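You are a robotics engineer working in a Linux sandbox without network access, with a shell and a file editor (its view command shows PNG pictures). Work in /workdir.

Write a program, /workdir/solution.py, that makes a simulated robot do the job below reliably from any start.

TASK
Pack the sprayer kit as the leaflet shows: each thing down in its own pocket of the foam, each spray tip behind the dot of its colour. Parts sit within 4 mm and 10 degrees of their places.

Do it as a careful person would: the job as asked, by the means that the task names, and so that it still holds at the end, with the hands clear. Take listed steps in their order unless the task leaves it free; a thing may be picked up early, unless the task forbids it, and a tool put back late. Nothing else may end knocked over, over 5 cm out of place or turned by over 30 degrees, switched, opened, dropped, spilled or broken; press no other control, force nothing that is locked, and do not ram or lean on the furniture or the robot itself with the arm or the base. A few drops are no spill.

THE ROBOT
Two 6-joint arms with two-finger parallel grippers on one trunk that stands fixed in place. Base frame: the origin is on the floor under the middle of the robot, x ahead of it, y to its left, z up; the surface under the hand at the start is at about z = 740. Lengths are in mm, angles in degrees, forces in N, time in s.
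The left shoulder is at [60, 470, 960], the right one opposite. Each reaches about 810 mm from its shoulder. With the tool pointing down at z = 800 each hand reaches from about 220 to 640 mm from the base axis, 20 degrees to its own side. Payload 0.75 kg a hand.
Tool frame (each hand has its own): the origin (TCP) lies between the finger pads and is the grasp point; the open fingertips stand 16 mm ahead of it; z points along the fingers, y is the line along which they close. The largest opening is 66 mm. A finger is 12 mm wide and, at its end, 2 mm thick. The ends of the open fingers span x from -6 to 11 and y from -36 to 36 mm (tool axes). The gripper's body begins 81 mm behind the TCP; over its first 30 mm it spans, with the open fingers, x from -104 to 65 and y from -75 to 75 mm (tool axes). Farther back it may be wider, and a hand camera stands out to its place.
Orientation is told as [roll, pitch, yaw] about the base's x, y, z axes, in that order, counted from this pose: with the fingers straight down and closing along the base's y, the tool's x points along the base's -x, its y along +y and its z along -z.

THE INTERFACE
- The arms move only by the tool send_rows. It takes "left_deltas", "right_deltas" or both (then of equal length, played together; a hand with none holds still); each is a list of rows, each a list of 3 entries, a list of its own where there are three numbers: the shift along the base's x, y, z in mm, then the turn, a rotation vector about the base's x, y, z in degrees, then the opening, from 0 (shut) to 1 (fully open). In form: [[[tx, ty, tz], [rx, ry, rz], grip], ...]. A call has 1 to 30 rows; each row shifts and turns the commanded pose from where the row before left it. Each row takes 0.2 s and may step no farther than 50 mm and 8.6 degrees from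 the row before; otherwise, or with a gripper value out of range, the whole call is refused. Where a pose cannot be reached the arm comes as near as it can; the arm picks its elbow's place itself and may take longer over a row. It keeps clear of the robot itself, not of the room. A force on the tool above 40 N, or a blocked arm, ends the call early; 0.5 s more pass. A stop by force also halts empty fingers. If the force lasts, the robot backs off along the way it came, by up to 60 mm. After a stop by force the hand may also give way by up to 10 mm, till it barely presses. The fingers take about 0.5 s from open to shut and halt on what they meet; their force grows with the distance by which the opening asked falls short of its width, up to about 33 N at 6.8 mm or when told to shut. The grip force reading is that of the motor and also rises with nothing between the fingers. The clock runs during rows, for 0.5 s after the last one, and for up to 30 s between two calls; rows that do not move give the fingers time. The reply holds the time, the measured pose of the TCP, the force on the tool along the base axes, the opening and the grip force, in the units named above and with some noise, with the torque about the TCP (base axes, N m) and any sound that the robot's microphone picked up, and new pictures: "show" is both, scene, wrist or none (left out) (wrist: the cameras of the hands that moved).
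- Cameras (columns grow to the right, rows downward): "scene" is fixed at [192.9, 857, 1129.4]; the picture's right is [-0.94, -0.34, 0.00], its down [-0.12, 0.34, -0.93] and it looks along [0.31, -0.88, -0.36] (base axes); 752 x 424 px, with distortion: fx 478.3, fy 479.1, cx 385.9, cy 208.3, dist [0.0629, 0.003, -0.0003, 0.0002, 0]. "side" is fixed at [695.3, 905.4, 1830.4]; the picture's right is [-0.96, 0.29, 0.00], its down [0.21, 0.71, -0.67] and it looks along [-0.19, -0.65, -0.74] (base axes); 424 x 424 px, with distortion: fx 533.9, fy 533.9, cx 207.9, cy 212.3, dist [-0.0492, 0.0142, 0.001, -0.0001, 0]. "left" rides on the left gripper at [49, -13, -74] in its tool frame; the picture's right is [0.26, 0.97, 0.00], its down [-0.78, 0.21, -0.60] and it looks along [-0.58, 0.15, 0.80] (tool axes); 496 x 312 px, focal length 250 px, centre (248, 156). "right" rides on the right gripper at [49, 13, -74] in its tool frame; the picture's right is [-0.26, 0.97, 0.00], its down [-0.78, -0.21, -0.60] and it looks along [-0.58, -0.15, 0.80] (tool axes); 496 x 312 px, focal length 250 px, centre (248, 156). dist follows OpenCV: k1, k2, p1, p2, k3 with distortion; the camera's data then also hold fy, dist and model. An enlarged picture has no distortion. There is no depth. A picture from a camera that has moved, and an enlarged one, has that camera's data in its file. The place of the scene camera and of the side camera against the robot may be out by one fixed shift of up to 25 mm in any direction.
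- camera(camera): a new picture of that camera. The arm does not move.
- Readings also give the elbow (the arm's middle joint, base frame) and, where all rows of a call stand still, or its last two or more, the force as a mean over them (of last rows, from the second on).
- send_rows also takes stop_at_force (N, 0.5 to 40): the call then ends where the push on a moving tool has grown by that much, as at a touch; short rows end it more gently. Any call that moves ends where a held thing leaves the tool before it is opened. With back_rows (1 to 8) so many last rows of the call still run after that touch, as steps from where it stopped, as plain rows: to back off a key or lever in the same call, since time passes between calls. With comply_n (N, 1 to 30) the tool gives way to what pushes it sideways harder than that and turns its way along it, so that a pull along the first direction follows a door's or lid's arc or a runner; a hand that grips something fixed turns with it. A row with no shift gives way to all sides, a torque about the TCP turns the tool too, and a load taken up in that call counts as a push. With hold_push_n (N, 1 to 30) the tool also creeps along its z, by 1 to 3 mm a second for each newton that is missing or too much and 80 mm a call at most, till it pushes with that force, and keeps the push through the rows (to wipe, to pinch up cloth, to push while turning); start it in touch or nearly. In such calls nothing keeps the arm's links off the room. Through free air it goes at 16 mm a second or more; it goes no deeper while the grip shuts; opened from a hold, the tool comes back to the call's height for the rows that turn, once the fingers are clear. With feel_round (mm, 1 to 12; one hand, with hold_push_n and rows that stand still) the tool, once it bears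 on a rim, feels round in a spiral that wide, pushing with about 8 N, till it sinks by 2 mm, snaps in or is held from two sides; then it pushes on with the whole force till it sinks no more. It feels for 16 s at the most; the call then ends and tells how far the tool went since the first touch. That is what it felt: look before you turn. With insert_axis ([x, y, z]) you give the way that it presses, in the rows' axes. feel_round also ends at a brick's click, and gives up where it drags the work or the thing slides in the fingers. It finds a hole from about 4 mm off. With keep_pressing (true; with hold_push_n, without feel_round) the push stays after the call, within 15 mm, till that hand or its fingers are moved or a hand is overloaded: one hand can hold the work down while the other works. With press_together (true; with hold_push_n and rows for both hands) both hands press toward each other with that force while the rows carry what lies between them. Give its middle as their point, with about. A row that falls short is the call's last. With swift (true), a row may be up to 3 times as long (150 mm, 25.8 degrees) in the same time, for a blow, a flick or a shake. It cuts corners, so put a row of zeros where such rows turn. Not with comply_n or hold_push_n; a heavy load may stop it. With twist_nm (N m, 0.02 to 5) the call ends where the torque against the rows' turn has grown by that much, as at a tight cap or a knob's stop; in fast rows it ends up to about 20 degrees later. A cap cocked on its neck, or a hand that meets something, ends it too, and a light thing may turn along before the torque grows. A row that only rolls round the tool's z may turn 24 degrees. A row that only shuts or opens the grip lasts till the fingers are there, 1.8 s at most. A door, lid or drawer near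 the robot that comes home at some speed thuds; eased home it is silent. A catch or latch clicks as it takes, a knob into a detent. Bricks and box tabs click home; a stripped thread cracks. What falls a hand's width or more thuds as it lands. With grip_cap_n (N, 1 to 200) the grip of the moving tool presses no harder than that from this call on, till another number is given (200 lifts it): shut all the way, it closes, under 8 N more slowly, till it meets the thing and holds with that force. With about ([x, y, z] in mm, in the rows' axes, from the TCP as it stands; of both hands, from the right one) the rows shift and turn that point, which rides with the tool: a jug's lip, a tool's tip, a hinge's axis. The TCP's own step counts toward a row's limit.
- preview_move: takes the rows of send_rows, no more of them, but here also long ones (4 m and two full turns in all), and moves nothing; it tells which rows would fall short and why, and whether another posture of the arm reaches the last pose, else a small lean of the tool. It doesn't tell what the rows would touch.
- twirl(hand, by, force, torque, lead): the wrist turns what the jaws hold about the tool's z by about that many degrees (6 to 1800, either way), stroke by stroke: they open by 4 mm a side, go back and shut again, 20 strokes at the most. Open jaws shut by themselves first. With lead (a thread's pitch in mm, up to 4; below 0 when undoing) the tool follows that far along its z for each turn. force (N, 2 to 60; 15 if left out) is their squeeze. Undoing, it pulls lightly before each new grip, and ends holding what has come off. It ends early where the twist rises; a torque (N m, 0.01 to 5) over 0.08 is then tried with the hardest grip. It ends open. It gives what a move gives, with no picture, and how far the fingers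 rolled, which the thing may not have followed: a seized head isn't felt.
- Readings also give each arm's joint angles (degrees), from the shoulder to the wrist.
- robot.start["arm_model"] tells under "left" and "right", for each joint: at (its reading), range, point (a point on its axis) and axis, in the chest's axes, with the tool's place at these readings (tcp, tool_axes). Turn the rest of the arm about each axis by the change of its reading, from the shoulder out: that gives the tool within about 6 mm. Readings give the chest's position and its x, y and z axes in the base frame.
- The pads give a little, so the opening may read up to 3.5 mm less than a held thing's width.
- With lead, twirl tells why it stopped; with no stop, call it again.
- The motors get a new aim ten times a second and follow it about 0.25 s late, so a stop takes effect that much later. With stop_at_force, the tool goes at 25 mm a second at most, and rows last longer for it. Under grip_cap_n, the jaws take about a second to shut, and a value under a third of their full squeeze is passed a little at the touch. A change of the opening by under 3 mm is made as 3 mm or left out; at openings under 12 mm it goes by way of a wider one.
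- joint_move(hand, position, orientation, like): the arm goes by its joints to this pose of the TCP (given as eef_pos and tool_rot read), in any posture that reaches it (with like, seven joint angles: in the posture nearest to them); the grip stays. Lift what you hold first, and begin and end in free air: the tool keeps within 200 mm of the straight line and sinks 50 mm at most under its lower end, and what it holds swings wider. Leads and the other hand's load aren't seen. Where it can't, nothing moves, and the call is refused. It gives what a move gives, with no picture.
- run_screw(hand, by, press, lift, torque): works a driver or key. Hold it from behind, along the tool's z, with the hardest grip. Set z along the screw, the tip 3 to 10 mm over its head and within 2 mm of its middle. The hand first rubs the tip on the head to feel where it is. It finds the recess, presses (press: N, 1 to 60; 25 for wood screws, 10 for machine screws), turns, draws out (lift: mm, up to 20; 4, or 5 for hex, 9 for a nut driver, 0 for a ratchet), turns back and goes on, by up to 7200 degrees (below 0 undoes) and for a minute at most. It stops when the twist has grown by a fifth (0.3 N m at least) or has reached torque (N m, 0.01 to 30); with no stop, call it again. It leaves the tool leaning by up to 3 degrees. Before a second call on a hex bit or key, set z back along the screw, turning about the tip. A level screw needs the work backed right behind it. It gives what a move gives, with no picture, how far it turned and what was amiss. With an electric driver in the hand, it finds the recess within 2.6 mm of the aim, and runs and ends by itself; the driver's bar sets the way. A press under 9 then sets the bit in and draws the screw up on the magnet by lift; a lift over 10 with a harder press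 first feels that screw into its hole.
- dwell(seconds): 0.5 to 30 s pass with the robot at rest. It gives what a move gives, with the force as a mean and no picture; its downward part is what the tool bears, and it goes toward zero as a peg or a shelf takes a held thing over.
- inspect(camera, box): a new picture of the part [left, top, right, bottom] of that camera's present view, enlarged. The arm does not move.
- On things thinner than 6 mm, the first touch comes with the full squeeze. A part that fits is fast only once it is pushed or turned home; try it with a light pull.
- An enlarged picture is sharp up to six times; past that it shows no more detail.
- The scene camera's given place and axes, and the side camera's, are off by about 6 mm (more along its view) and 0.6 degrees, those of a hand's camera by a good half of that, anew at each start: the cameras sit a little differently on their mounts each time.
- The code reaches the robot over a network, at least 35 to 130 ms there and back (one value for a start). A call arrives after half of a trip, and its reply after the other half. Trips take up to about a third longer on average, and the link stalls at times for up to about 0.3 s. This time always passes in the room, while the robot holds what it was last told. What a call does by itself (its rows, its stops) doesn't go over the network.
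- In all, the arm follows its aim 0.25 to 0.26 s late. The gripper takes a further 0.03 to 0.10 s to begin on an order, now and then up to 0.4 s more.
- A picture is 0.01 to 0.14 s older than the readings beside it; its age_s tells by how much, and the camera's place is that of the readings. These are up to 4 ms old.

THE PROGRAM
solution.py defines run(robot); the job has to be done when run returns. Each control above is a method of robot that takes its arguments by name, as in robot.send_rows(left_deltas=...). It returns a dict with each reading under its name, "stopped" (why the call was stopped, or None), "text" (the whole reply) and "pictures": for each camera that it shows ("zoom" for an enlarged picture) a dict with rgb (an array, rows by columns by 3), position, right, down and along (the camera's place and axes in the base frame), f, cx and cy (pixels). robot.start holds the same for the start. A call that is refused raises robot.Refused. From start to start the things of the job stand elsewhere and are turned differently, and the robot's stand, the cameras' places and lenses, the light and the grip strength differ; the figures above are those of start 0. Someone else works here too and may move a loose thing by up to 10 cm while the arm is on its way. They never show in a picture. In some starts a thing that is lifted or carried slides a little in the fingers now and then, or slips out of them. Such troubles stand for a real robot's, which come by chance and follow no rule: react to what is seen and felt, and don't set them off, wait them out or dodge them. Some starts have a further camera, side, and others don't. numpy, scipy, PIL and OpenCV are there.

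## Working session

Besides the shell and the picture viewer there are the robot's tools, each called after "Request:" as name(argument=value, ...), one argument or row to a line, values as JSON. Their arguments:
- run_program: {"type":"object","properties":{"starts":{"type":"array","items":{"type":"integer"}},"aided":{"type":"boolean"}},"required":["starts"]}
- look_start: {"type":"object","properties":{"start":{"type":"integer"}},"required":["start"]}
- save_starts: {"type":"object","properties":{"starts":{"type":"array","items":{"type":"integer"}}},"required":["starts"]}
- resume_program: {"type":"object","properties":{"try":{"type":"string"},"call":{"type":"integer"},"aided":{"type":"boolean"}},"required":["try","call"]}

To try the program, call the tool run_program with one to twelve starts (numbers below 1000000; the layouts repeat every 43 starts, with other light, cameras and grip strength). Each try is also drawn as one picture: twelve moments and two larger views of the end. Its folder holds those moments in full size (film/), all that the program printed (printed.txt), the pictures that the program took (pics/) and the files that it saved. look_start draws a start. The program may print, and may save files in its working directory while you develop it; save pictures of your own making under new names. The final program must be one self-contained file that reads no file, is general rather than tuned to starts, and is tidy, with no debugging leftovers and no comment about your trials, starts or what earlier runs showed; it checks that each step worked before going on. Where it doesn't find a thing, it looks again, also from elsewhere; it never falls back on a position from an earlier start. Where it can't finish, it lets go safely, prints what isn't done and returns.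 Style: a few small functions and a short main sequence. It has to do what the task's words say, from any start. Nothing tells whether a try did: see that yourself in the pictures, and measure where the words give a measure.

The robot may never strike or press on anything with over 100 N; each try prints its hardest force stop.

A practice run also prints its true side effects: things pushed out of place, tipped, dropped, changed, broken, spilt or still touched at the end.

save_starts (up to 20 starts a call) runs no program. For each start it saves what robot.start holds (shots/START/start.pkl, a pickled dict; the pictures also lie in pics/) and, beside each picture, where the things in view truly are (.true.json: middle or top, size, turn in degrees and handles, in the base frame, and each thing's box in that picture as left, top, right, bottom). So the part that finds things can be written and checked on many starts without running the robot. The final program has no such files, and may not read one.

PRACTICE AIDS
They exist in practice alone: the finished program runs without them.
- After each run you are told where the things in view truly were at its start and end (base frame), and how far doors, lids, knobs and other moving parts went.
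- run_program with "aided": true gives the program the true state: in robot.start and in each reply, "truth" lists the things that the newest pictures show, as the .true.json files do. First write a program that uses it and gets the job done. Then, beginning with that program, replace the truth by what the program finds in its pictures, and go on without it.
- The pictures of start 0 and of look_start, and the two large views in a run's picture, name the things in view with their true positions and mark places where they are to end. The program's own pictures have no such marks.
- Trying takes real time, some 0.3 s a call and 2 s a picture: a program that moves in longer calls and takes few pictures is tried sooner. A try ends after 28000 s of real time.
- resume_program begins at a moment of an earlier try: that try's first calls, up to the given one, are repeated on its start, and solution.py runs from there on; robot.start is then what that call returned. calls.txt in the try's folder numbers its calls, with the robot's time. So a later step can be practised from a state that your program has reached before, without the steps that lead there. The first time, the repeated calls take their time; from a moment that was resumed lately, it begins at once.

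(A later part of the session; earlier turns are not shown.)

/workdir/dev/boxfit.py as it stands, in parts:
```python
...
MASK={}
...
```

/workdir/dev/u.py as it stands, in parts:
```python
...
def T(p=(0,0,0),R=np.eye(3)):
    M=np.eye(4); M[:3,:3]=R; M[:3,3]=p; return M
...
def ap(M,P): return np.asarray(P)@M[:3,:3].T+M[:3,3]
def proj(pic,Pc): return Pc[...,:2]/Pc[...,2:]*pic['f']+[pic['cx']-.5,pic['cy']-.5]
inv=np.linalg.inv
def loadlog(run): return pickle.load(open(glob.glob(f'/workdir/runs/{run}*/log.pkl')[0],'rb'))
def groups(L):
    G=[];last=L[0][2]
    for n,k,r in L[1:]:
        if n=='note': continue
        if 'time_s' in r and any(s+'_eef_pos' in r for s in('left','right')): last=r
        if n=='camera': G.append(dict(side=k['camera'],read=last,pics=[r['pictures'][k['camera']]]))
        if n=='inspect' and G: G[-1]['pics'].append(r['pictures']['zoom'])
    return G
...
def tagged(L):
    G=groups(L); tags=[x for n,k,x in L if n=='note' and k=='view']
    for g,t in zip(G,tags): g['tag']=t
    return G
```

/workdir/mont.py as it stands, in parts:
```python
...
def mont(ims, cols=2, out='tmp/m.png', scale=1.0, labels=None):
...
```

```bash
cd /workdir && cat dev/u.py && cat dev/boxfit.py && cat tmp/c1.py && cat mont.py
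```

```text
import numpy as np, pickle, cv2, glob, sys
sys.path.insert(0,'/workdir')
from mont import mont
from scipy.spatial.transform import Rotation as Rot
from scipy.optimize import least_squares
from scipy.ndimage import map_coordinates
np.set_printoptions(precision=2,suppress=True,linewidth=170)
def rv(v): return Rot.from_rotvec(np.radians(np.asarray(v,float))).as_matrix()
def rvec(R): return np.degrees(Rot.from_matrix(R).as_rotvec())
def T(p=(0,0,0),R=np.eye(3)):
    M=np.eye(4); M[:3,:3]=R; M[:3,3]=p; return M
def camT(pic):
    R=np.array([pic['right'],pic['down'],pic['along']]).T; u,_,v=np.linalg.svd(R); return T(pic['position'],u@v)
def ap(M,P): return np.asarray(P)@M[:3,:3].T+M[:3,3]
def proj(pic,Pc): return Pc[...,:2]/Pc[...,2:]*pic['f']+[pic['cx']-.5,pic['cy']-.5]
inv=np.linalg.inv
def loadlog(run): return pickle.load(open(glob.glob(f'/workdir/runs/{run}*/log.pkl')[0],'rb'))
def groups(L):
    G=[];last=L[0][2]
    for n,k,r in L[1:]:
        if n=='note': continue
        if 'time_s' in r and any(s+'_eef_pos' in r for s in('left','right')): last=r
        if n=='camera': G.append(dict(side=k['camera'],read=last,pics=[r['pictures'][k['camera']]]))
        if n=='inspect' and G: G[-1]['pics'].append(r['pictures']['zoom'])
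    return G
def rect(pics,M,z,s=4,lim=(-190,190,-145,145)):
    X,Y=np.meshgrid(np.arange(lim[0],lim[1],1/s),np.arange(lim[3],lim[2],-1/s)); P=ap(M,np.dstack([X,Y,0*X+z]))
    out=np.zeros(X.shape+(3,),np.uint8)
    for p in pics:
        q=proj(p,P).astype(np.float32); h,w=p['rgb'].shape[:2]; im=cv2.remap(p['rgb'][...,::-1].copy(),q[...,0],q[...,1],cv2.INTER_CUBIC); ok=(q>1).all(-1)&(q[...,0]<w-2)&(q[...,1]<h-2)&(P[...,2]>0); out[ok]=im[ok]
    return out
def grid(im,s,lim,step=10):
    im=im.copy()
    for x in range(int(np.ceil(lim[0]/step))*step,int(lim[1]),step):
        u=int((x-lim[0])*s)
        for y in range(int(np.ceil(lim[2]/step))*step,int(lim[3]),step):
            v=int((lim[3]-y)*s); cv2.circle(im,(u,v),1,(0,255,255),-1)
        if x%(2*step)==0: cv2.putText(im,str(x),(u-8,12),0,0.4,(0,0,255),1)
    for y in range(int(np.ceil(lim[2]/step))*step,int(lim[3]),step):
        if y%(2*step)==0: cv2.putText(im,str(y),(0,int((lim[3]-y)*s)+4),0,0.4,(0,0,255),1)
    return im
def tagged(L):
    G=groups(L); tags=[x for n,k,x in L if n=='note' and k=='view']
    for g,t in zip(G,tags): g['tag']=t
    return G
from u import *
Z=38.
def _model():
    P=[];N=[];S=[]
    def poly(a,z,sg=1):
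        a=np.array(a,float)
        for p,q in zip(a,np.roll(a,-1,0)):
            Ln=np.hypot(*(q-p)); d=(q-p)/Ln; m=max(2,int(Ln/3.5)); t=1.5+(np.arange(m)+.5)/m*(Ln-3)
            P.append(np.c_[p+np.outer(t,d),np.full(m,z)]); N.append(np.tile([d[1],-d[0],0],(m,1))); S.append(np.full(m,sg))
    R=lambda x,y,a,b:[(x-a/2,y-b/2),(x+a/2,y-b/2),(x+a/2,y+b/2),(x-a/2,y+b/2)]
    for r in((-110,-103,92,14),(-8,-103,67,19.9),(85,-103,70,26.1),(148,28,28.1,42.1)): poly(R(*r),Z)
    for x in(-12,50): poly([(x-23,-78),(x+23,-78),(x+23,4),(x+15.3,4),(x+15.3,22.4),(x-15.3,22.4),(x-15.3,4),(x-23,4)],Z)
    poly([(-163.1,49.1),(-144.3,49.1),(-144.3,-70.3),(-50.5,-70.3),(-50.5,49.1),(-6.3,49.1),(-6.3,37.2),(26.3,37.2),(26.3,49.1),(63.4,49.1),(63.4,116.9),(-163.1,116.9)],Z)
    poly(R(0,0,358,268),65,-1); poly(R(0,0,352,261.8),Z)
    for x,y,r in((125,88,25.95),(102,30,19.45),(94,-18,9.82),(124,-18,9.82),(154,-18,9.82),(105,-62,9.82),(145,-62,9.82)):
        m=int(r*2)+6; a=np.arange(m)*2*np.pi/m; n=np.c_[np.cos(a),np.sin(a),0*a]; P.append(n*r+[x,y,Z]); N.append(n); S.append(np.full(m,1))
    return np.vstack(P),np.vstack(N),np.concatenate(S)
P,N,S=_model()
FM={'right':[np.array([(0,205),(162,105),(185,140),(158,312),(0,312)]),np.array([(318,65),(496,65),(496,312),(402,312),(318,105)])]}
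FM['left']=[np.c_[495-a[:,0],a[:,1]] for a in FM['right']]
MASK={}
for s in FM: MASK[s]=cv2.fillPoly(np.zeros((312,496),np.uint8),FM[s],1)
def match(pic,full,side,M,w):
    if 'g' not in pic: pic['g']=cv2.GaussianBlur(pic['rgb'].astype(np.float32).mean(2),(0,0),0.7)
    g=pic['g']
    Pc=ap(M,P); u=proj(pic,Pc); Tn=np.cross([0,0,1],N); t=proj(pic,ap(M,P+.1*Tn))-u; t/=np.linalg.norm(t,axis=1)[:,None]; n=np.c_[t[:,1],-t[:,0]]
    n*=np.sign(((proj(pic,ap(M,P+.1*N))-u)*n).sum(1))[:,None]
    m=MASK[side]; uf=np.clip(proj(full,Pc),0,[495,311]).astype(int)
    cam=inv(M)[:3,3]; k=(65-P[:,2])/(cam[2]-P[:,2]); h=P+k[:,None]*(cam-P); vis=((abs(h[:,0])<175)&(abs(h[:,1])<130))|(P[:,2]>60)
    ok=(Pc[:,2]>20)&(u>w+2).all(1)&(u<np.array([494,310])-w).all(1)&(m[uf[:,1],uf[:,0]]==0)&vis
    I=np.where(ok)[0]; u,n,t=u[I],n[I],t[I]
    s=np.arange(-w-1,w+1.01,.5); pr=0
    for o in(-1,0,1):
        q=u[:,None]+s[None,:,None]*n[:,None]+o*t[:,None]; pr=pr+map_coordinates(g,[q[...,1],q[...,0]],order=1,mode='nearest')/3
    d=(pr[:,2:]-pr[:,:-2])*S[I,None]; ss=s[1:-1]; j=np.clip(d.argmax(1),1,len(ss)-2); r=np.arange(len(u))
    a,b,c=d[r,j-1],d[r,j],d[r,j+1]; off=ss[j]+.5*np.clip(.5*(a-c)/np.minimum(a-2*b+c,-1e-6),-1,1)
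    ok=(b>4)&(abs(off)<w)
    return I[ok],(u+off[:,None]*n)[ok],n[ok],len(I)
def fit(g,M,ws,pics):
    for w in ws:
        mt=[(p,*match(p,g['pics'][0],g['side'],M,w)) for p in pics]
        for it in range(4):
            J=[];r=[]
            for p,i,q,n,_ in mt:
                X=ap(M,P[i]); r.append(((q-proj(p,X))*n).sum(1)); a=np.c_[n,-(n*X[:,:2]).sum(1)/X[:,2]]*(p['f']/X[:,2:]); J.append(np.c_[a,np.radians(np.cross(X,a))])
            J=np.vstack(J);r=np.concatenate(r); W=1/(1+(r/(w/(3+it)))**2)**2; H=J.T@(J*W[:,None])+np.eye(6)*1e-3
            x=np.linalg.solve(H,J.T@(W*r)); M=T(x[:3],rv(x[3:]))@M
    return M,(abs(r)<.7).sum()/max(sum(m[-1] for m in mt),1),(abs(r)<.7).sum(),np.linalg.inv(H)
def findbox(g,B):
    M0=inv(camT(g['pics'][0]))@B
    c=[fit(g,T(R=rv([a,b,0]))@M0,(10,6,3,2),g['pics'][:1]) for a in(0,-3,3) for b in(0,-3,3)]
    return fit(g,max(c,key=lambda a:a[2])[0],(3,2,2),g['pics'])
if __name__=='__main__':
    for run in sys.argv[1:]:
        L=loadlog(run); G=groups(L); t=[t for t in L[0][2]['truth'] if t['name']=='kit box'][0]; B=T([*t['centre'][:2],740],rv([0,0,t['yaw']])); out=[]
        for g in G:
            if g['read'][g['side']+'_width']<64: continue
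            M,fr,n,C=findbox(g,B); out.append(dict(side=g['side'],read={k:v for k,v in g['read'].items() if k not in('pictures','truth')},cam=camT(g['pics'][0]),M=M,fr=fr,n=n,C=C))
        print(run,np.array([o['fr'] for o in out]))
        pickle.dump((B,out),open(f'tmp/cal_{run}.pkl','wb'))
import sys; sys.path.insert(0,'dev')
from u import *
exec(open('dev/base0.py').read())
def fkT(side,q,tw=0):
    p,R=fk(side,q); return T(p,R)
for run in ('005_start2','005_start1','005_start5'):
  B,out=pickle.load(open(f'tmp/cal_{run}.pkl','rb'))
  for side in SH:
    O=[o for o in out if o['side']==side and o['fr']>.75]
    mounts=np.array([inv(T(o['read'][side+'_eef_pos'],rpy(o['read'][side+'_tool_rot'])))@o['cam'] for o in O])
    X=np.median(mounts,0); u,_,v=np.linalg.svd(X[:3,:3]); X[:3,:3]=u@v
    print(run,side,len(O),'mount',X[:3,3],mounts[:,:3,3].std(0))
    Q=np.array([ik(side,(o['cam']@inv(X))[:3,3],(o['cam']@inv(X))[:3,:3]) for o in O])
    def res(x):
        r=[]
        for o,q in zip(O,Q):
            C=fkT(side,q+x[:6])@X@T(x[6:9],rv(x[9:12])); Bx=T(x[12:15],rv([0,0,x[15]]))@B
            D=inv(Bx@inv(o['M']))@C; r.append(np.r_[D[:3,3],rvec(D[:3,:3])*4])
        return np.r_[np.ravel(r),x[:6]*.1,x[6:9]*.2,x[9:12]*2,x[12:16]*[1,1,3,2]]
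    r=least_squares(res,np.zeros(16)); x=r.x; e=r.fun[:-16].reshape(-1,6); print('  dq',x[:6],'he',x[6:12],'box',x[12:],'\n  rms',e.std(0)/[1,1,1,4,4,4])
    DQ=[]
    for o,q in zip(O,Q):
        Tt=T(x[12:15],rv([0,0,x[15]]))@B@inv(o['M'])@inv(X@T(x[6:9],rv(x[9:12]))); DQ.append(ik(side,Tt[:3,3],Tt[:3,:3])-q)
    DQ=np.array(DQ); print('  dq std',DQ.std(0))
    pickle.dump((Q,DQ),open(f'tmp/dq_{run}_{side}.pkl','wb'))
    if run=='005_start2' and side=='right': print(np.c_[Q.round(0),DQ])
import sys, cv2, numpy as np
def mont(ims, cols=2, out='tmp/m.png', scale=1.0, labels=None):
    ims=[cv2.imread(i) if isinstance(i,str) else i for i in ims]
    ims=[cv2.cvtColor(i,cv2.COLOR_GRAY2BGR) if i.ndim==2 else i for i in ims]
    if scale!=1: ims=[cv2.resize(i,None,fx=scale,fy=scale,interpolation=cv2.INTER_AREA if scale<1 else cv2.INTER_CUBIC) for i in ims]
    h=max(i.shape[0] for i in ims); w=max(i.shape[1] for i in ims)
    rows=(len(ims)+cols-1)//cols
    M=np.zeros((rows*h,cols*w,3),np.uint8)
    for k,i in enumerate(ims):
        r,c=divmod(k,cols); M[r*h:r*h+i.shape[0],c*w:c*w+i.shape[1]]=i
        if labels: cv2.putText(M,str(labels[k]),(c*w+3,r*h+14),0,0.45,(0,255,255),1,cv2.LINE_AA)
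    cv2.imwrite(out,M)
if __name__=='__main__':
    import os
    fs=sys.argv[3:]
    mont(fs,int(sys.argv[1]),scale=float(sys.argv[2]),labels=['/'.join(f.split('/')[-3::2]) for f in fs])
```

View /workdir/start0/pics/000_scene.png

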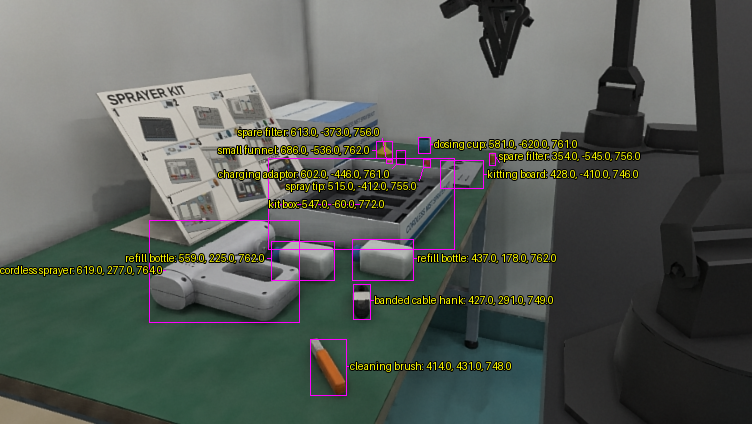

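```bash
cd /workdir && python mont.py 2 1.5 start0/pics/000_left.png start0/pics/000_right.png start0/pics/000_side.png && ls shots/0 shots/0/pics && python - <<'E'
import json
t=json.load(open('shots/0/pics/000_side.true.json')) if __import__('os').path.exists('shots/0/pics/000_side.true.json') else None
print(t)
E
```

```text
shots/0:
pics
start.pkl

shots/0/pics:
000_left.json
000_left.png
000_left.true.json
000_right.json
000_right.png
000_right.true.json
000_scene.json
000_scene.png
000_scene.true.json
000_side.json
000_side.png
000_side.true.json
{'time_s': 0.0, 'things': [{'name': 'kit box', 'centre': [547.0, -60.0, 772.0], 'size': [358.0, 268.0, 64.0], 'yaw': -93.0, 'tilt': 0, 'foot_top_z': [740.0, 804.0], 'box': [101, 155, 226, 286]}, {'name': 'cordless sprayer', 'centre': [619.0, 277.0, 764.0], 'size': [222.0, 185.0, 54.0], 'yaw': -92.0, 'tilt': 3, 'foot_top_z': [733.0, 796.0], 'box': [116, 288, 212, 388]}, {'name': 'refill bottle', 'centre': [559.0, 225.0, 762.0], 'size': [44.0, 98.0, 44.0], 'yaw': -91.0, 'tilt': 0, 'foot_top_z': [740.0, 784.0], 'box': [161, 289, 205, 320]}, {'name': 'refill bottle', 'centre': [437.0, 178.0, 762.0], 'size': [44.0, 98.0, 44.0], 'yaw': -94.0, 'tilt': 0, 'foot_top_z': [740.0, 784.0], 'box': [206, 263, 248, 291]}, {'name': 'cleaning brush', 'centre': [414.0, 431.0, 748.0], 'size': [90.0, 12.0, 16.0], 'yaw': -43.0, 'tilt': 0, 'foot_top_z': [740.0, 756.0], 'box': [252, 360, 293, 383]}, {'name': 'spare battery', 'centre': [616.0, -283.0, 749.0], 'size': [65.0, 18.0, 18.0], 'yaw': -21.0, 'tilt': 0, 'foot_top_z': [740.0, 758.0]}, {'name': 'banded cable hank', 'centre': [427.0, 291.0, 749.0], 'size': [68.0, 24.0, 18.0], 'yaw': 113.0, 'tilt': 0, 'foot_top_z': [740.0, 758.0], 'box': [235, 306, 256, 331]}, {'name': 'small funnel', 'centre':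 [686.0, -536.0, 762.0], 'size': [50.0, 50.0, 44.0], 'yaw': 39.0, 'tilt': 0, 'foot_top_z': [740.0, 784.0], 'box': [78, 114, 94, 132]}, {'name': 'dosing cup', 'centre': [581.0, -620.0, 761.0], 'size': [37.0, 37.0, 42.0], 'yaw': 8.0, 'tilt': 0, 'foot_top_z': [740.0, 782.0], 'box': [107, 92, 120, 109]}, {'name': 'charging adaptor', 'centre': [602.0, -446.0, 761.0], 'size': [26.0, 40.0, 42.0], 'yaw': 17.0, 'tilt': 0, 'foot_top_z': [740.0, 782.0], 'box': [109, 124, 123, 143]}, {'name': 'spray tip', 'centre': [515.0, -412.0, 755.0], 'size': [18.0, 18.0, 31.0], 'yaw': -61.0, 'tilt': 0, 'foot_top_z': [740.0, 771.0], 'box': [142, 131, 149, 142]}, {'name': 'spray tip', 'centre': [510.0, -362.0, 755.0], 'size': [18.0, 18.0, 31.0], 'yaw': -106.0, 'tilt': 0, 'foot_top_z': [740.0, 771.0], 'box': [147, 141, 154, 151]}, {'name': 'spray tip', 'centre': [547.0, -291.0, 755.0], 'size': [18.0, 18.0, 31.0], 'yaw': 32.0, 'tilt': 0, 'foot_top_z': [740.0, 771.0], 'box': [140, 158, 146, 163]}, {'name': 'spare filter', 'centre': [354.0, -545.0, 756.0], 'size': [18.0, 18.0, 32.0], 'yaw': 91.0, 'tilt': 0, 'foot_top_z': [740.0, 772.0], 'box': [182, 98, 187, 109]}, {'name': 'spare filter', 'centre': [613.0, -373.0, 756.0], 'size': [18.0, 18.0, 32.0], 'yaw': -116.0, 'tilt': 0, 'foot_top_z': [740.0, 772.0], 'box': [113, 144, 120, 156]}, {'name': 'kitting board', 'centre': [428.0, -410.0, 746.0], 'size': [220.0, 105.0, 13.0], 'yaw': -90.0, 'tilt': 0, 'foot_top_z': [740.0, 753.0], 'box': [149, 110, 198, 160]}]}
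```

View /workdir/tmp/m.png

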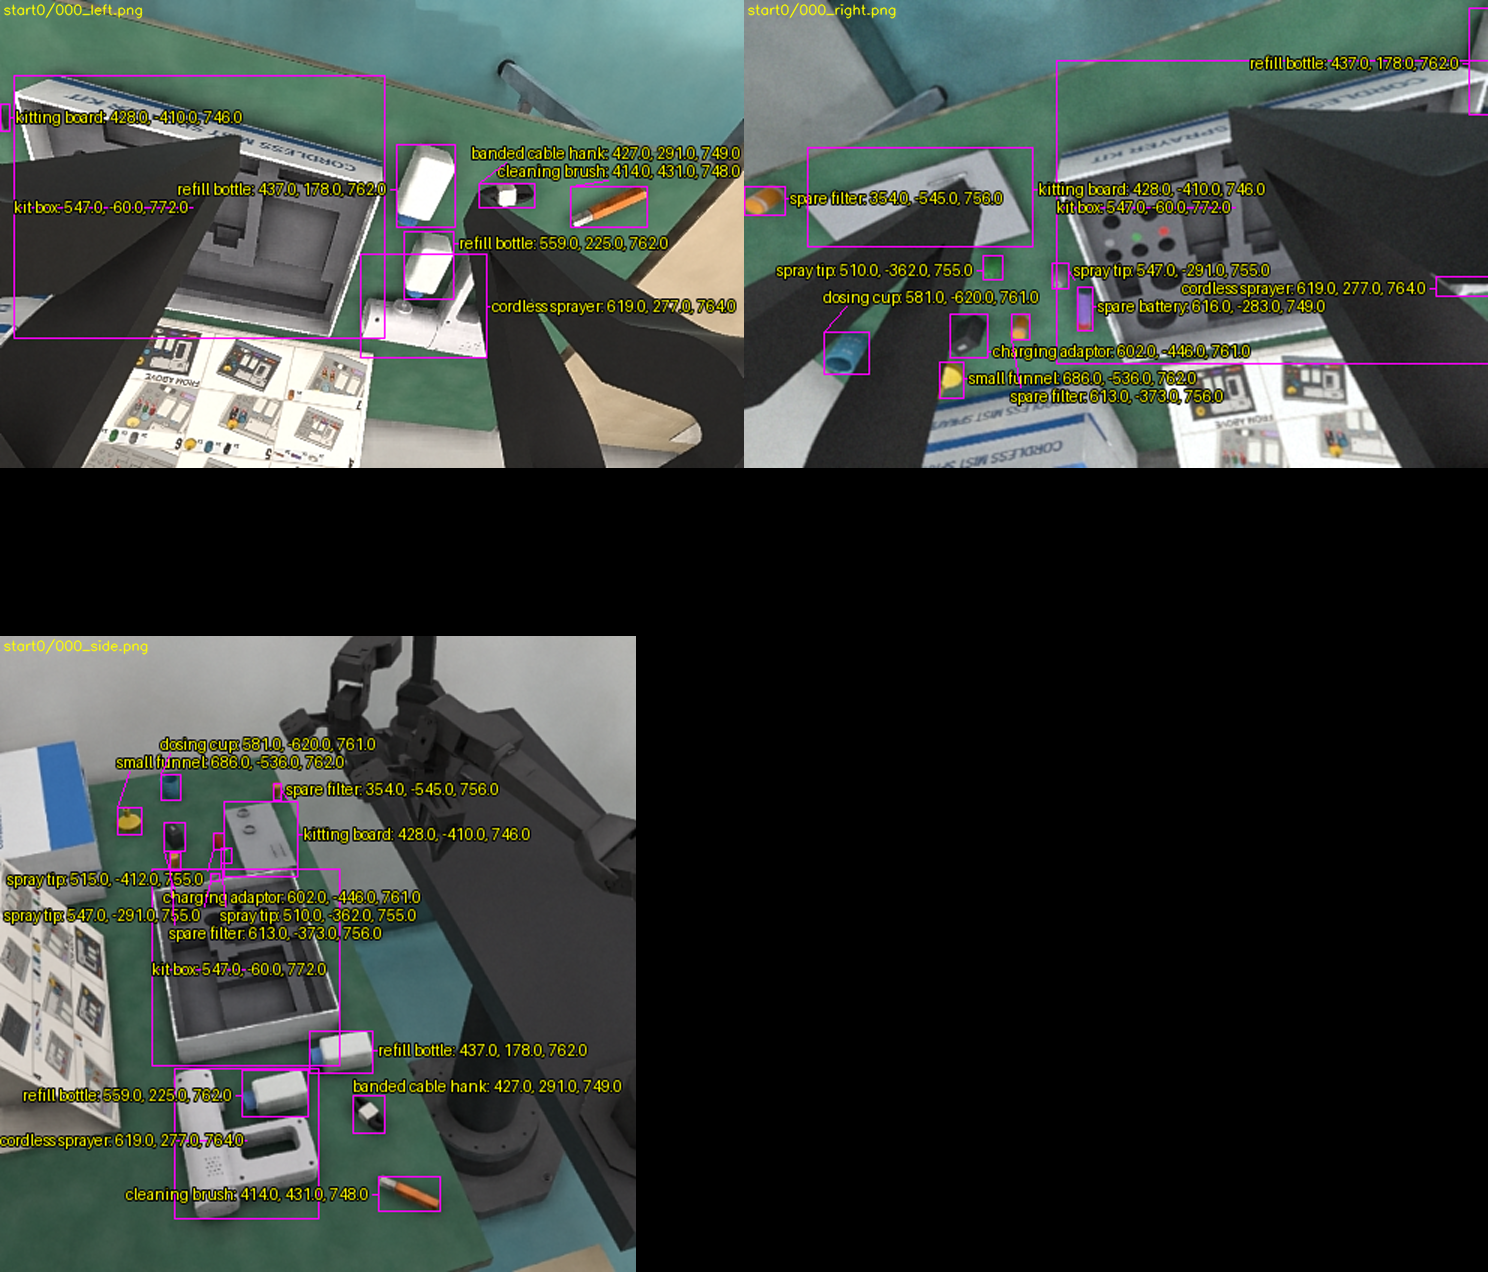

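```bash
cd /workdir && cat dev/e3.py && python - <<'E'
import sys; sys.path.insert(0,'dev')
from u import *
L=loadlog('006'); G=tagged(L)
for t in L[0][2]['truth']: print(t['name'],t['centre'],t['size'],t['yaw'],t['tilt'])
mont([g['pics'][-1]['rgb'][...,::-1] for g in G[12:21]],3,'tmp/m.png',1.2,labels=list(range(12,21)))
print([ (i,g['tag'] if isinstance(g['tag'],str) else g['tag']) for i,g in enumerate(G[:14])])
E
```

```text
def run(robot):
    robot=Log(robot); rng=np.random.default_rng(int(robot.start['left_eef_pos'][0]))
    arms={s:Arm(robot,s) for s in SH}
    c=np.array([t for t in robot.start['truth'] if t['name']=='kit box'][0]['centre'])
    def park(s): jmove(arms[s],ik(s,SH[s]+[250,-SG[s]*60,60],orient(-SG[s]*10,0)))
    for s in SH: park(s)
    def sample(s,c,zr,near,elev=None):
        A=arms[s]
        for tr in range(4000):
            p=np.array([c[0]+rng.uniform(-near,near),c[1]+rng.uniform(-near,near),rng.uniform(*zr)])
            if p[0]<230 or p[0]>540: continue
            R=orient(azim(s,p),rng.uniform(-25,40))@rv([rng.uniform(-25,25),0,0])@Rz(rng.uniform(-170,170))
            d=R.T@(c-p)-[49,13*SG[s],-74]; al=d@[-.58,-.15*SG[s],.8]; u=d@[-.26*SG[s],.97,0]/al; v=d@[-.78,-.21*SG[s],-.6]/al
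            if al<0 or abs(u)>.15 or not -.4<v<-.1: continue
            e=np.degrees(np.arcsin(-(R@d)[2]/np.linalg.norm(d)))
            if elev and not elev[0]<e<elev[1]: continue
            q=ik(s,p,R)
            if not okq(q): continue
            q0=ik(s,A.cp,A.cR)
            if min(fk(s,q0+(q-q0)*t)[0][2] for t in(.25,.5,.75))<845 or max(fk(s,q0+(q-q0)*t)[0][0] for t in(.25,.5,.75))>560: continue
            return q
    for s in SH:
        A=arms[s]
        for n in range(12):
            q=sample(s,c,(900,1060),220)
            if q is None: continue
            jmove(A,q); robot.note('view','box'); robot.camera(camera=s); robot.inspect(camera=s,box=[124,0,372,156])
        for t in robot.start['truth']:
            if t['name']=='kit box' or (t['centre'][1]>0)!=(s=='left'): continue
            big=max(t['size'])>150
            for el in ((75,90),(55,70),(35,55),(35,55),(25,45))+(((75,90),(55,70),(35,55),(35,55)) if big else ()):
                q=sample(s,np.array(t['centre']),(920,1020) if big else (850,900),300 if big else 200,el)
                if q is None: continue
                jmove(A,q); robot.note('view',t); pic=robot.camera(camera=s)['pictures'][s]
                zoomat(robot,s,pic,t['centre'],max(t['size'])*.5+12)
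        park(s)
    robot.save()
kit box [407.0, -79.0, 772.0] [358.0, 268.0, 64.0] -85.0 0
cordless sprayer [521.0, 282.0, 764.0] [222.0, 185.0, 54.0] -93.0 3
refill bottle [414.0, 244.0, 762.0] [44.0, 98.0, 44.0] -92.0 0
refill bottle [352.0, 170.0, 762.0] [44.0, 98.0, 44.0] -92.0 0
cleaning brush [301.0, 354.0, 748.0] [90.0, 12.0, 16.0] -105.0 0
spare battery [604.0, -331.0, 749.0] [65.0, 18.0, 18.0] -97.0 0
banded cable hank [311.0, 227.0, 749.0] [68.0, 24.0, 18.0] -178.0 0
small funnel [584.0, -537.0, 762.0] [50.0, 50.0, 44.0] -6.0 0
dosing cup [495.0, -404.0, 761.0] [37.0, 37.0, 42.0] -37.0 0
charging adaptor [423.0, -475.0, 761.0] [26.0, 40.0, 42.0] 108.0 0
spray tip [414.0, -363.0, 755.0] [18.0, 18.0, 31.0] -117.0 0
spray tip [581.0, -441.0, 755.0] [18.0, 18.0, 31.0] 126.0 0
spray tip [458.0, -313.0, 755.0] [18.0, 18.0, 31.0] 3.0 0
spare filter [245.0, -490.0, 749.0] [18.0, 18.0, 32.0] -91.0 90
spare filter [509.0, -558.0, 756.0] [18.0, 18.0, 32.0] -175.0 0
kitting board [319.0, -429.0, 746.0] [220.0, 105.0, 13.0] -90.0 0
[(0, 'box'), (1, 'box'), (2, 'box'), (3, 'box'), (4, 'box'), (5, 'box'), (6, 'box'), (7, 'box'), (8, 'box'), (9, 'box'), (10, 'box'), (11, 'box'), (12, {'name': 'cordless sprayer', 'centre': [521.0, 282.0, 764.0], 'size': [222.0, 185.0, 54.0], 'yaw': -93.0, 'tilt': 3, 'foot_top_z': [733.0, 796.0]}), (13, {'name': 'cordless sprayer', 'centre': [521.0, 282.0, 764.0], 'size': [222.0, 185.0, 54.0], 'yaw': -93.0, 'tilt': 3, 'foot_top_z': [733.0, 796.0]})]
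```

View /workdir/tmp/m.png

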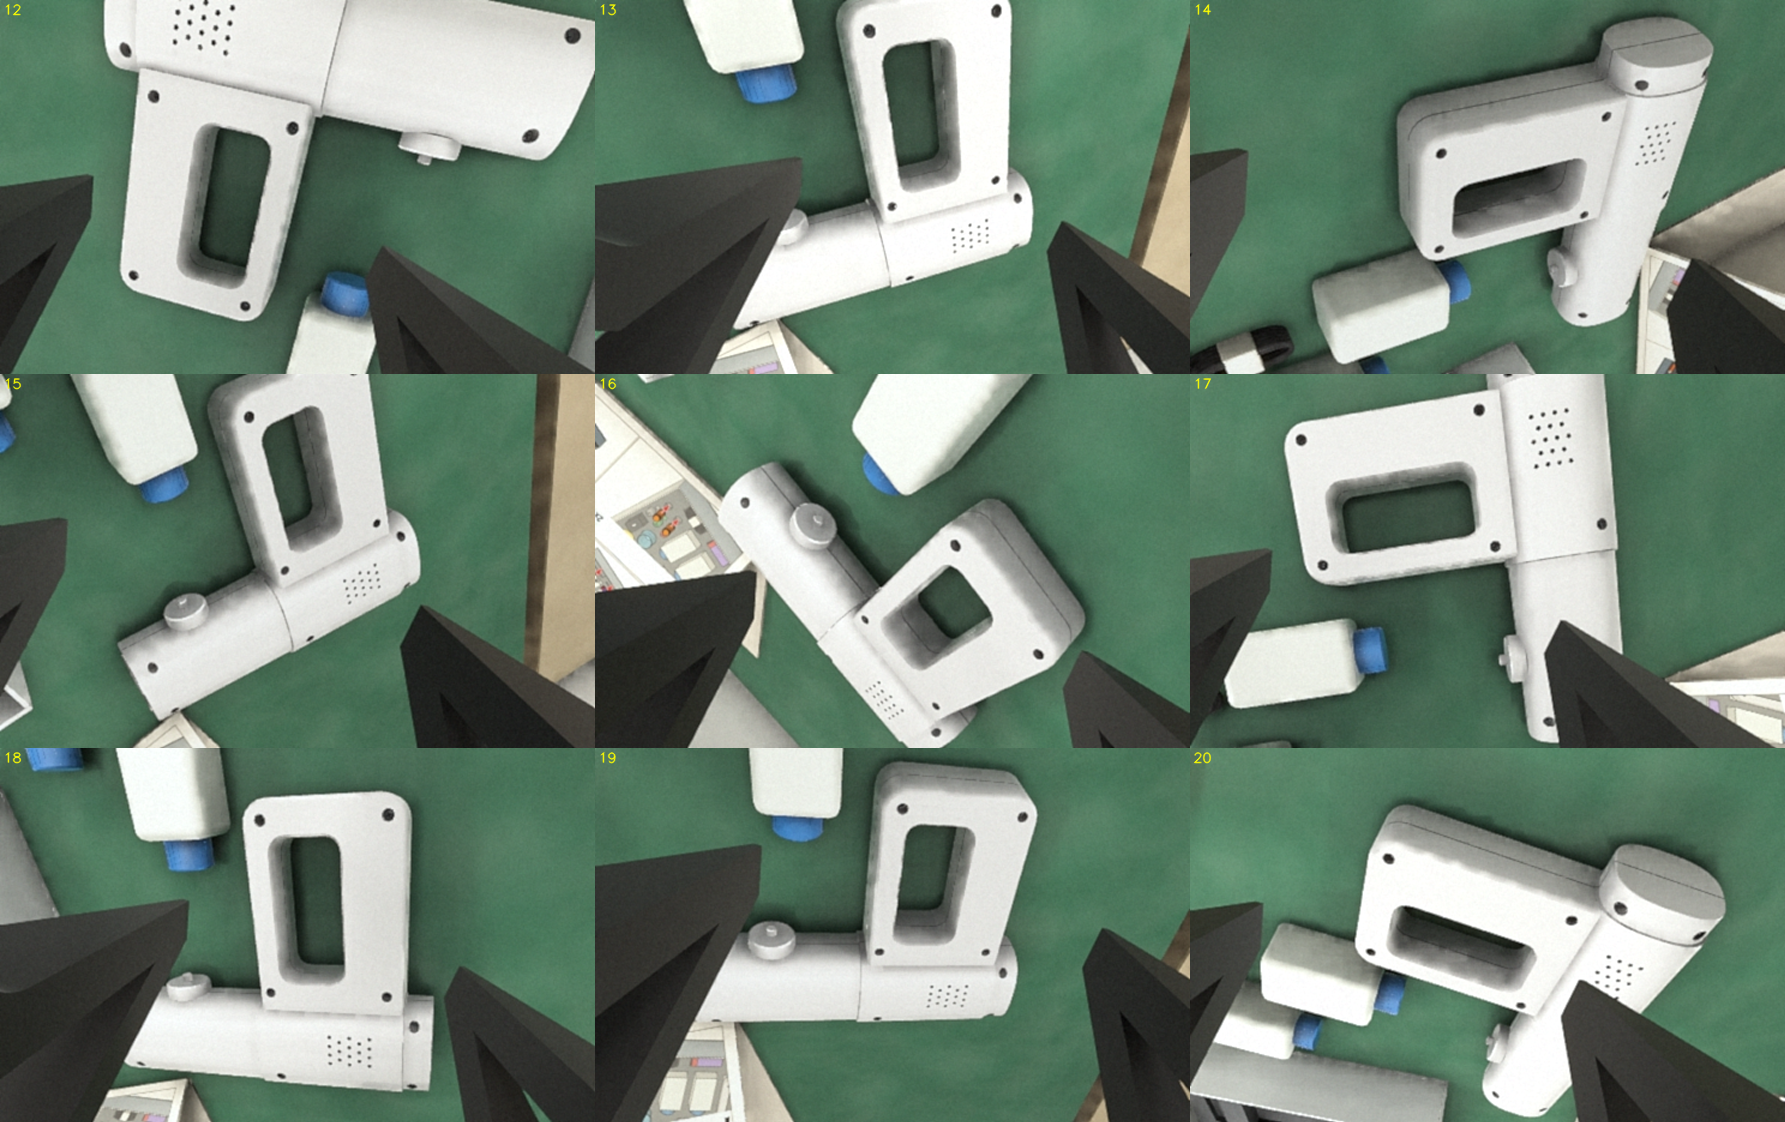

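```bash
cd /workdir && python - <<'E'
import sys; sys.path.insert(0,'dev')
from u import *
L=loadlog('006'); G=tagged(L)
I=list(range(21,41))
mont([G[i]['pics'][-1]['rgb'][...,::-1] for i in I],5,'tmp/m.png',.75,labels=I)
I=list(range(53,95))
mont([G[i]['pics'][-1]['rgb'][:,92:404,::-1] for i in I],8,'tmp/m2.png',.75,labels=I)
E
```

```text
(no output)
```

View /workdir/tmp/m.png

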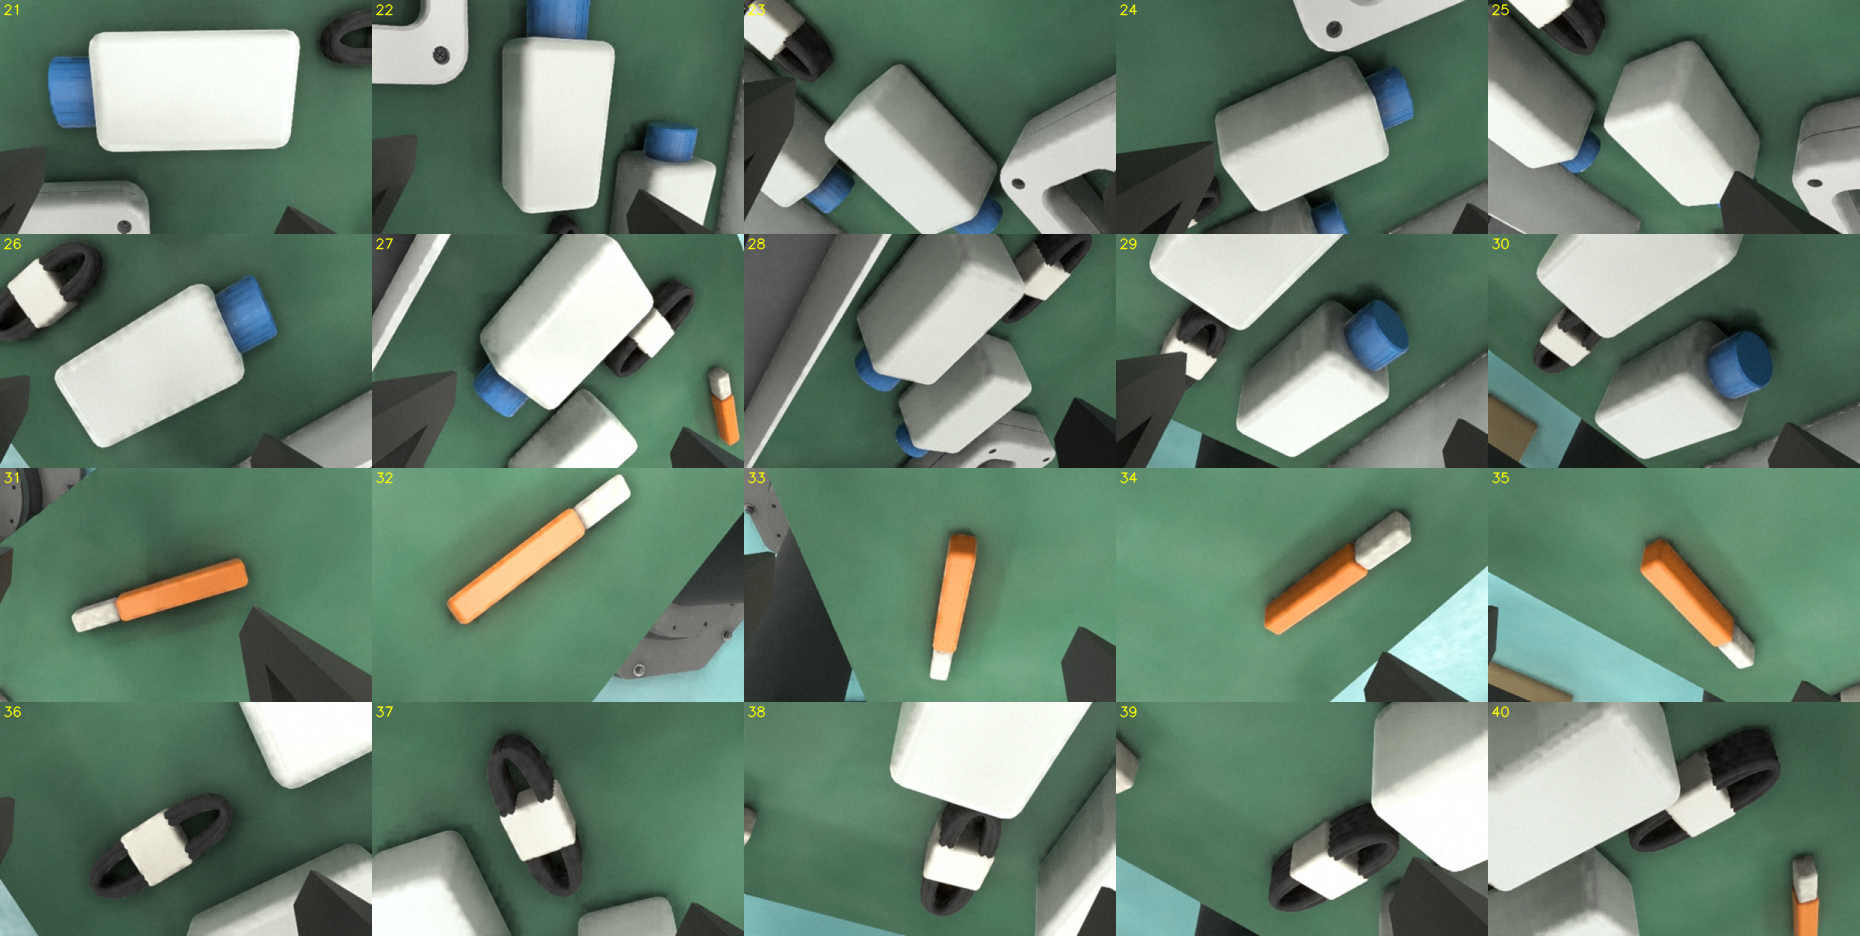

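View /workdir/tmp/m2.png

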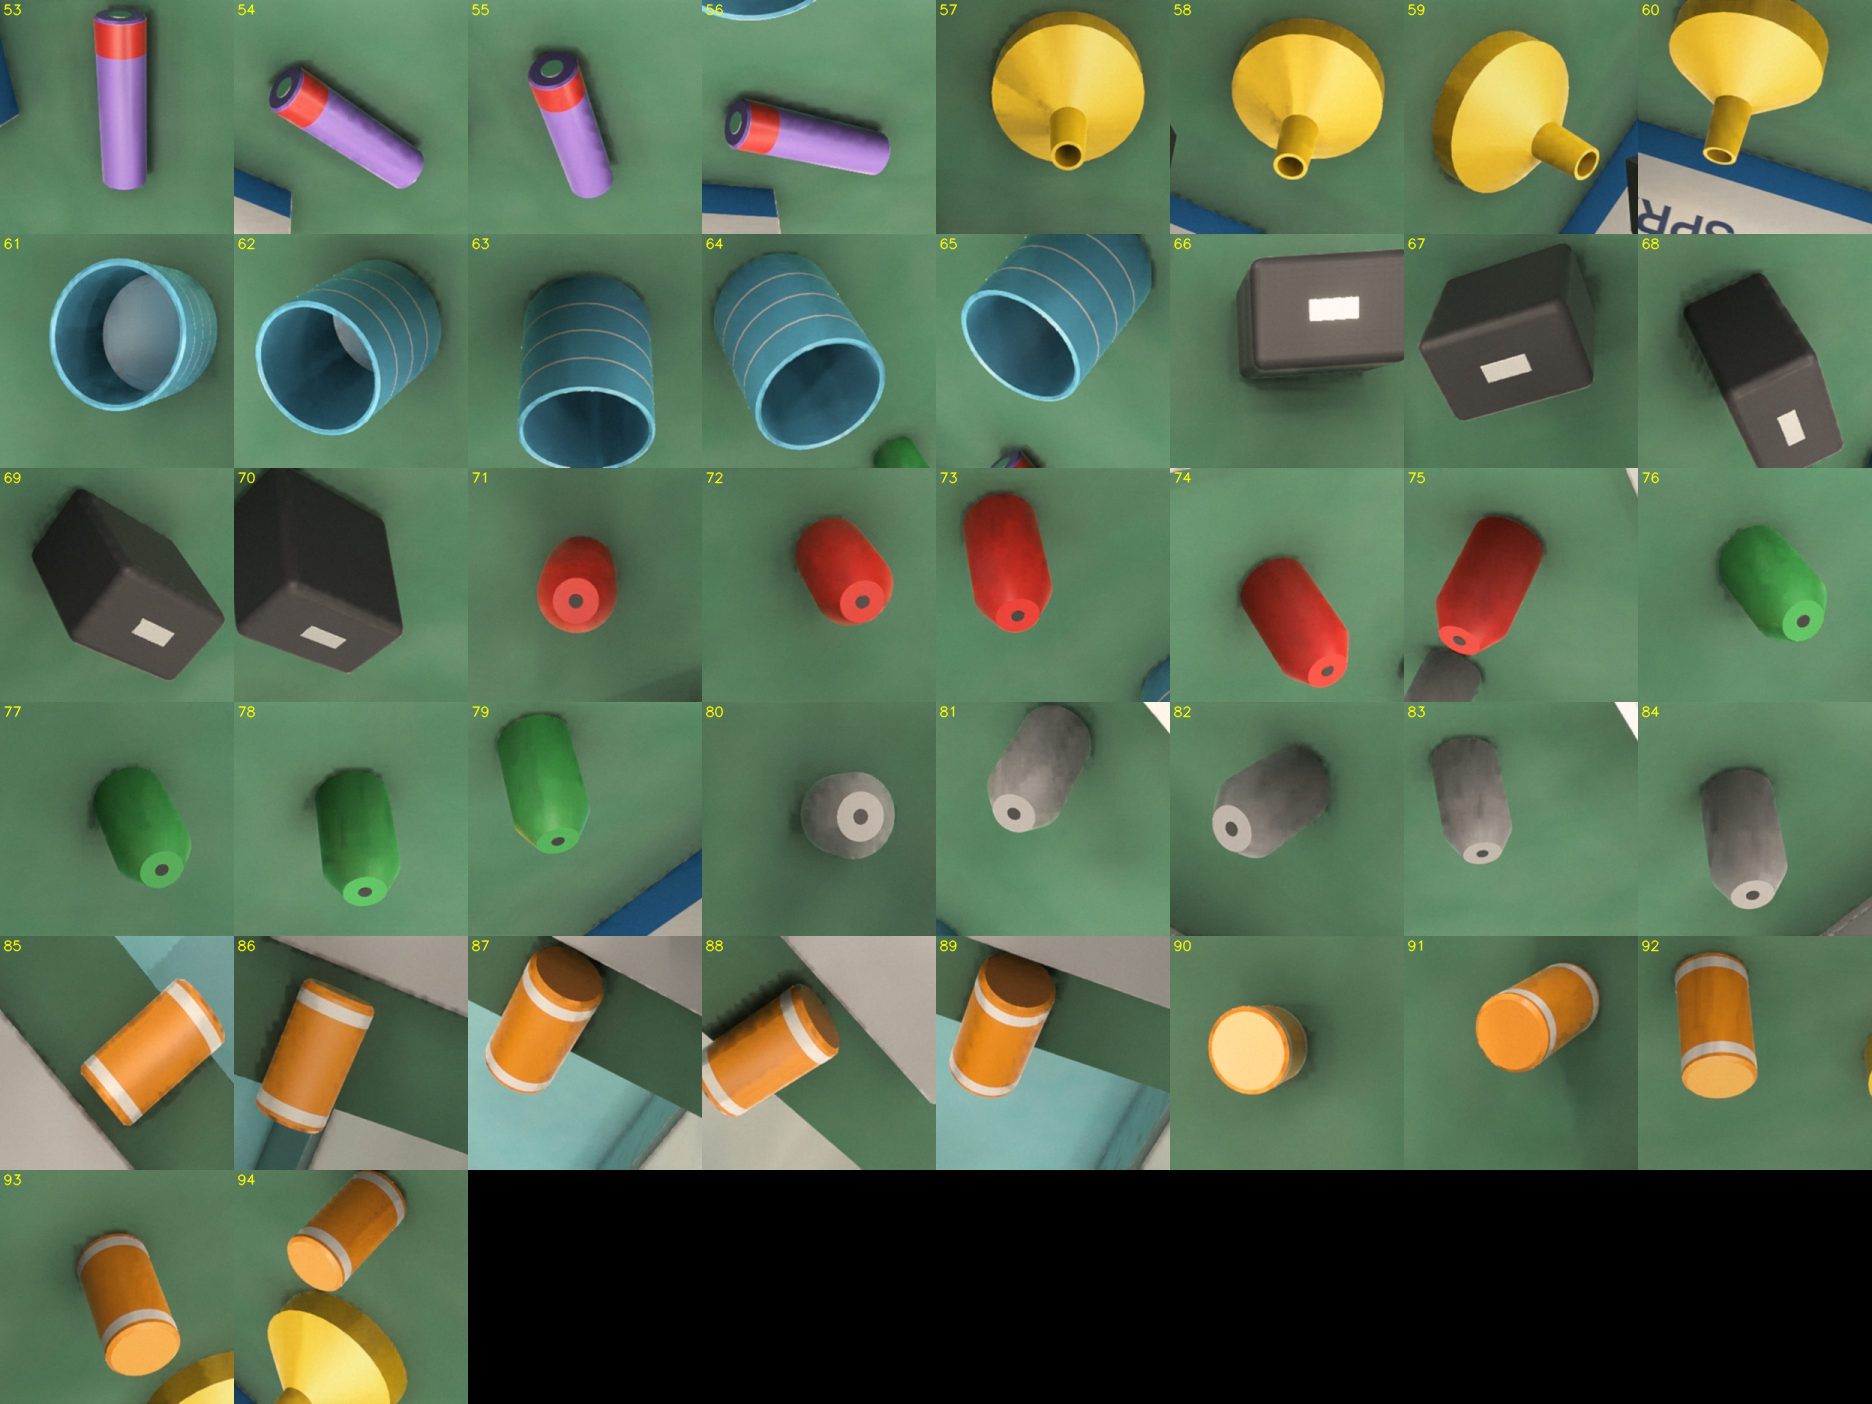

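```bash
cd /workdir && cat > tmp/d1.py <<'E'
import sys; sys.path.insert(0,'dev')
from boxfit import *
R=lambda x,y,a,b:[(x-a/2,y-b/2),(x+a/2,y-b/2),(x+a/2,y+b/2),(x-a/2,y+b/2)]
C=lambda x,y,r:[(x+r*np.cos(a),y+r*np.sin(a)) for a in np.arange(24)*np.pi/12]
PK=dict(brush=R(-110,-103,92,14),batt=R(-8,-103,67,19.9),hank=R(85,-103,70,26.1),adap=R(148,28,28.1,42.1),bot=R(-12,-37,46,82),cap=R(-12,13.2,30.6,18.4),barrel=R(-49.85,83,226.5,67.8),handle=R(-97.4,-10.6,93.8,119.4),knob=R(10,43,32.6,11.9),
 funnel=C(125,88,25.95),cup=C(102,30,19.45),tip=C(124,-18,9.82),filt=C(105,-62,9.82))
zs=np.arange(0,36,1.); acc={k:np.zeros(len(zs)) for k in PK}; cnt={k:np.zeros(len(zs))+1e-9 for k in PK}
run='005_start2'
B,out=pickle.load(open(f'tmp/cal_{run}.pkl','rb')); G=[g for g in groups(loadlog(run)) if g['read'][g['side']+'_width']>=64]
best=[]
for g,o in zip(G,out):
    if o['fr']<.8: continue
    M=o['M']; cam=inv(M)[:3,3]; best.append((cam[2],g,M))
    for p in g['pics']:
        gr=cv2.GaussianBlur(p['rgb'].astype(np.float32).mean(2),(0,0),.7)
        for k,a in PK.items():
            a=np.array(a); pts=np.vstack([np.linspace(u,v,6)[1:-1] for u,v in zip(a,np.roll(a,-1,0))])
            for i,z in enumerate(zs):
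                X=np.c_[pts,np.full(len(pts),z)]; h=X+(38-z)/(cam[2]-z)*(cam-X)
                vis=np.array([cv2.pointPolygonTest(a.astype(np.float32),(float(x),float(y)),True)>1.5 for x,y,_ in h])
                u0=proj(p,ap(M,X-[0,0,1])); u1=proj(p,ap(M,X+[0,0,1])); uf=np.clip(proj(g['pics'][0],ap(M,X)),0,[495,311]).astype(int)
                vis&=(u0>2).all(1)&(u0<[493,309]).all(1)&(MASK[g['side']][uf[:,1],uf[:,0]]==0)
                d=map_coordinates(gr,u0[vis].T[::-1],order=1)-map_coordinates(gr,u1[vis].T[::-1],order=1)
                acc[k][i]+=d.sum(); cnt[k][i]+=len(d)
for k in PK:
    v=acc[k]/cnt[k]; print(k,zs[v.argmax()],np.round(v,0).astype(int))
E
python tmp/d1.py
```

```text
brush 31.0 [ 1  1  0  0  0  0  0  0  0  0  1  1  1  1  1  1  1  1  2  2  3  3  3  3  3  3  3  4  4  6  9 13 13  6 -1 -8]
batt 29.0 [  0   0   0   0   0   0   0   0   0   1   1   1   1   1   1   1   1   2   2   2   2   3   3   3   3   4   4   6   9  13  11   6   2  -2  -6 -12]
hank 30.0 [  0   0   0   0   0   1   0   1   1   1   1   1   1   1   1   1   2   2   2   2   3   3   3   3   3   4   4   5   7  10  13  12   8   2  -4 -12]
adap 17.0 [ 0  0  0  1  1  1  1  2  2  2  2  2  3  2  2  3  5  7  6  4  2  2  2  1  0  0  1 -1  0 -1 -1 -1 -2 -3 -5 -8]
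bot 16.0 [ 1  1  1  2  2  2  2  2  3  3  3  3  3  3  4  7  9  8  4  1 -1 -3 -6 -6 -4 -2 -1 -1 -1 -1 -1 -1 -1 -1 -2 -4]
cap 23.0 [ 1  1  1  1  1  1  1  2  2  2  2  2  2  3  3  3  3  3  3  3  3  4  7  7  5  2  0 -1 -1 -2 -2 -2 -2 -3 -4 -7]
barrel 11.0 [ 2  2  3  3  3  3  3  4  4  6  9 11  8  4  1  0 -1 -2 -2 -2 -2 -2 -2 -2 -2 -2 -2 -2 -2 -2 -2 -2 -2 -2 -2 -4]
handle 18.0 [ 1  1  1  1  1  2  2  2  2  2  2  3  3  3  4  5  8 14 18 13  6  1 -1 -2 -3 -3 -3 -3 -3 -3 -3 -2 -2 -2 -3 -4]
knob 21.0 [ 0  0  0  0  0  0  0  1  1  1  1  1  0  0  1  1  2  1  1  2  3  4  4  2  1  0 -1 -1 -1 -2 -2 -2 -2 -3 -4 -6]
funnel 19.0 [ 1  1  1  1  1  2  2  3  3  3  3  3  3  3  3  3  3  4  5  6  5  2  0 -1 -1 -2 -2 -2 -2 -2 -2 -2 -2 -3 -4 -7]
cup 18.0 [ 0  0  1  1  1  1  2  2  2  2  2  3  3  3  3  3  2  3  4  3  1  0 -1 -2 -2 -2 -2 -2 -2 -2 -2 -2 -3 -3 -5 -8]
tip 23.0 [  1   1   0   0   0   0   0   0   0   0   0   1   1   1   1   1   1   2   2   2   2   2   2   3   2   1   2   1   0   0  -1  -2  -3  -5  -7 -12]
filt 25.0 [  0   0   1   1   1   1   2   1   1   1   1   1   1   1   1   1   1   1   2   2   2   2   2   2   2   2   2   1   0  -1  -2  -3  -4  -6  -8 -14]
```

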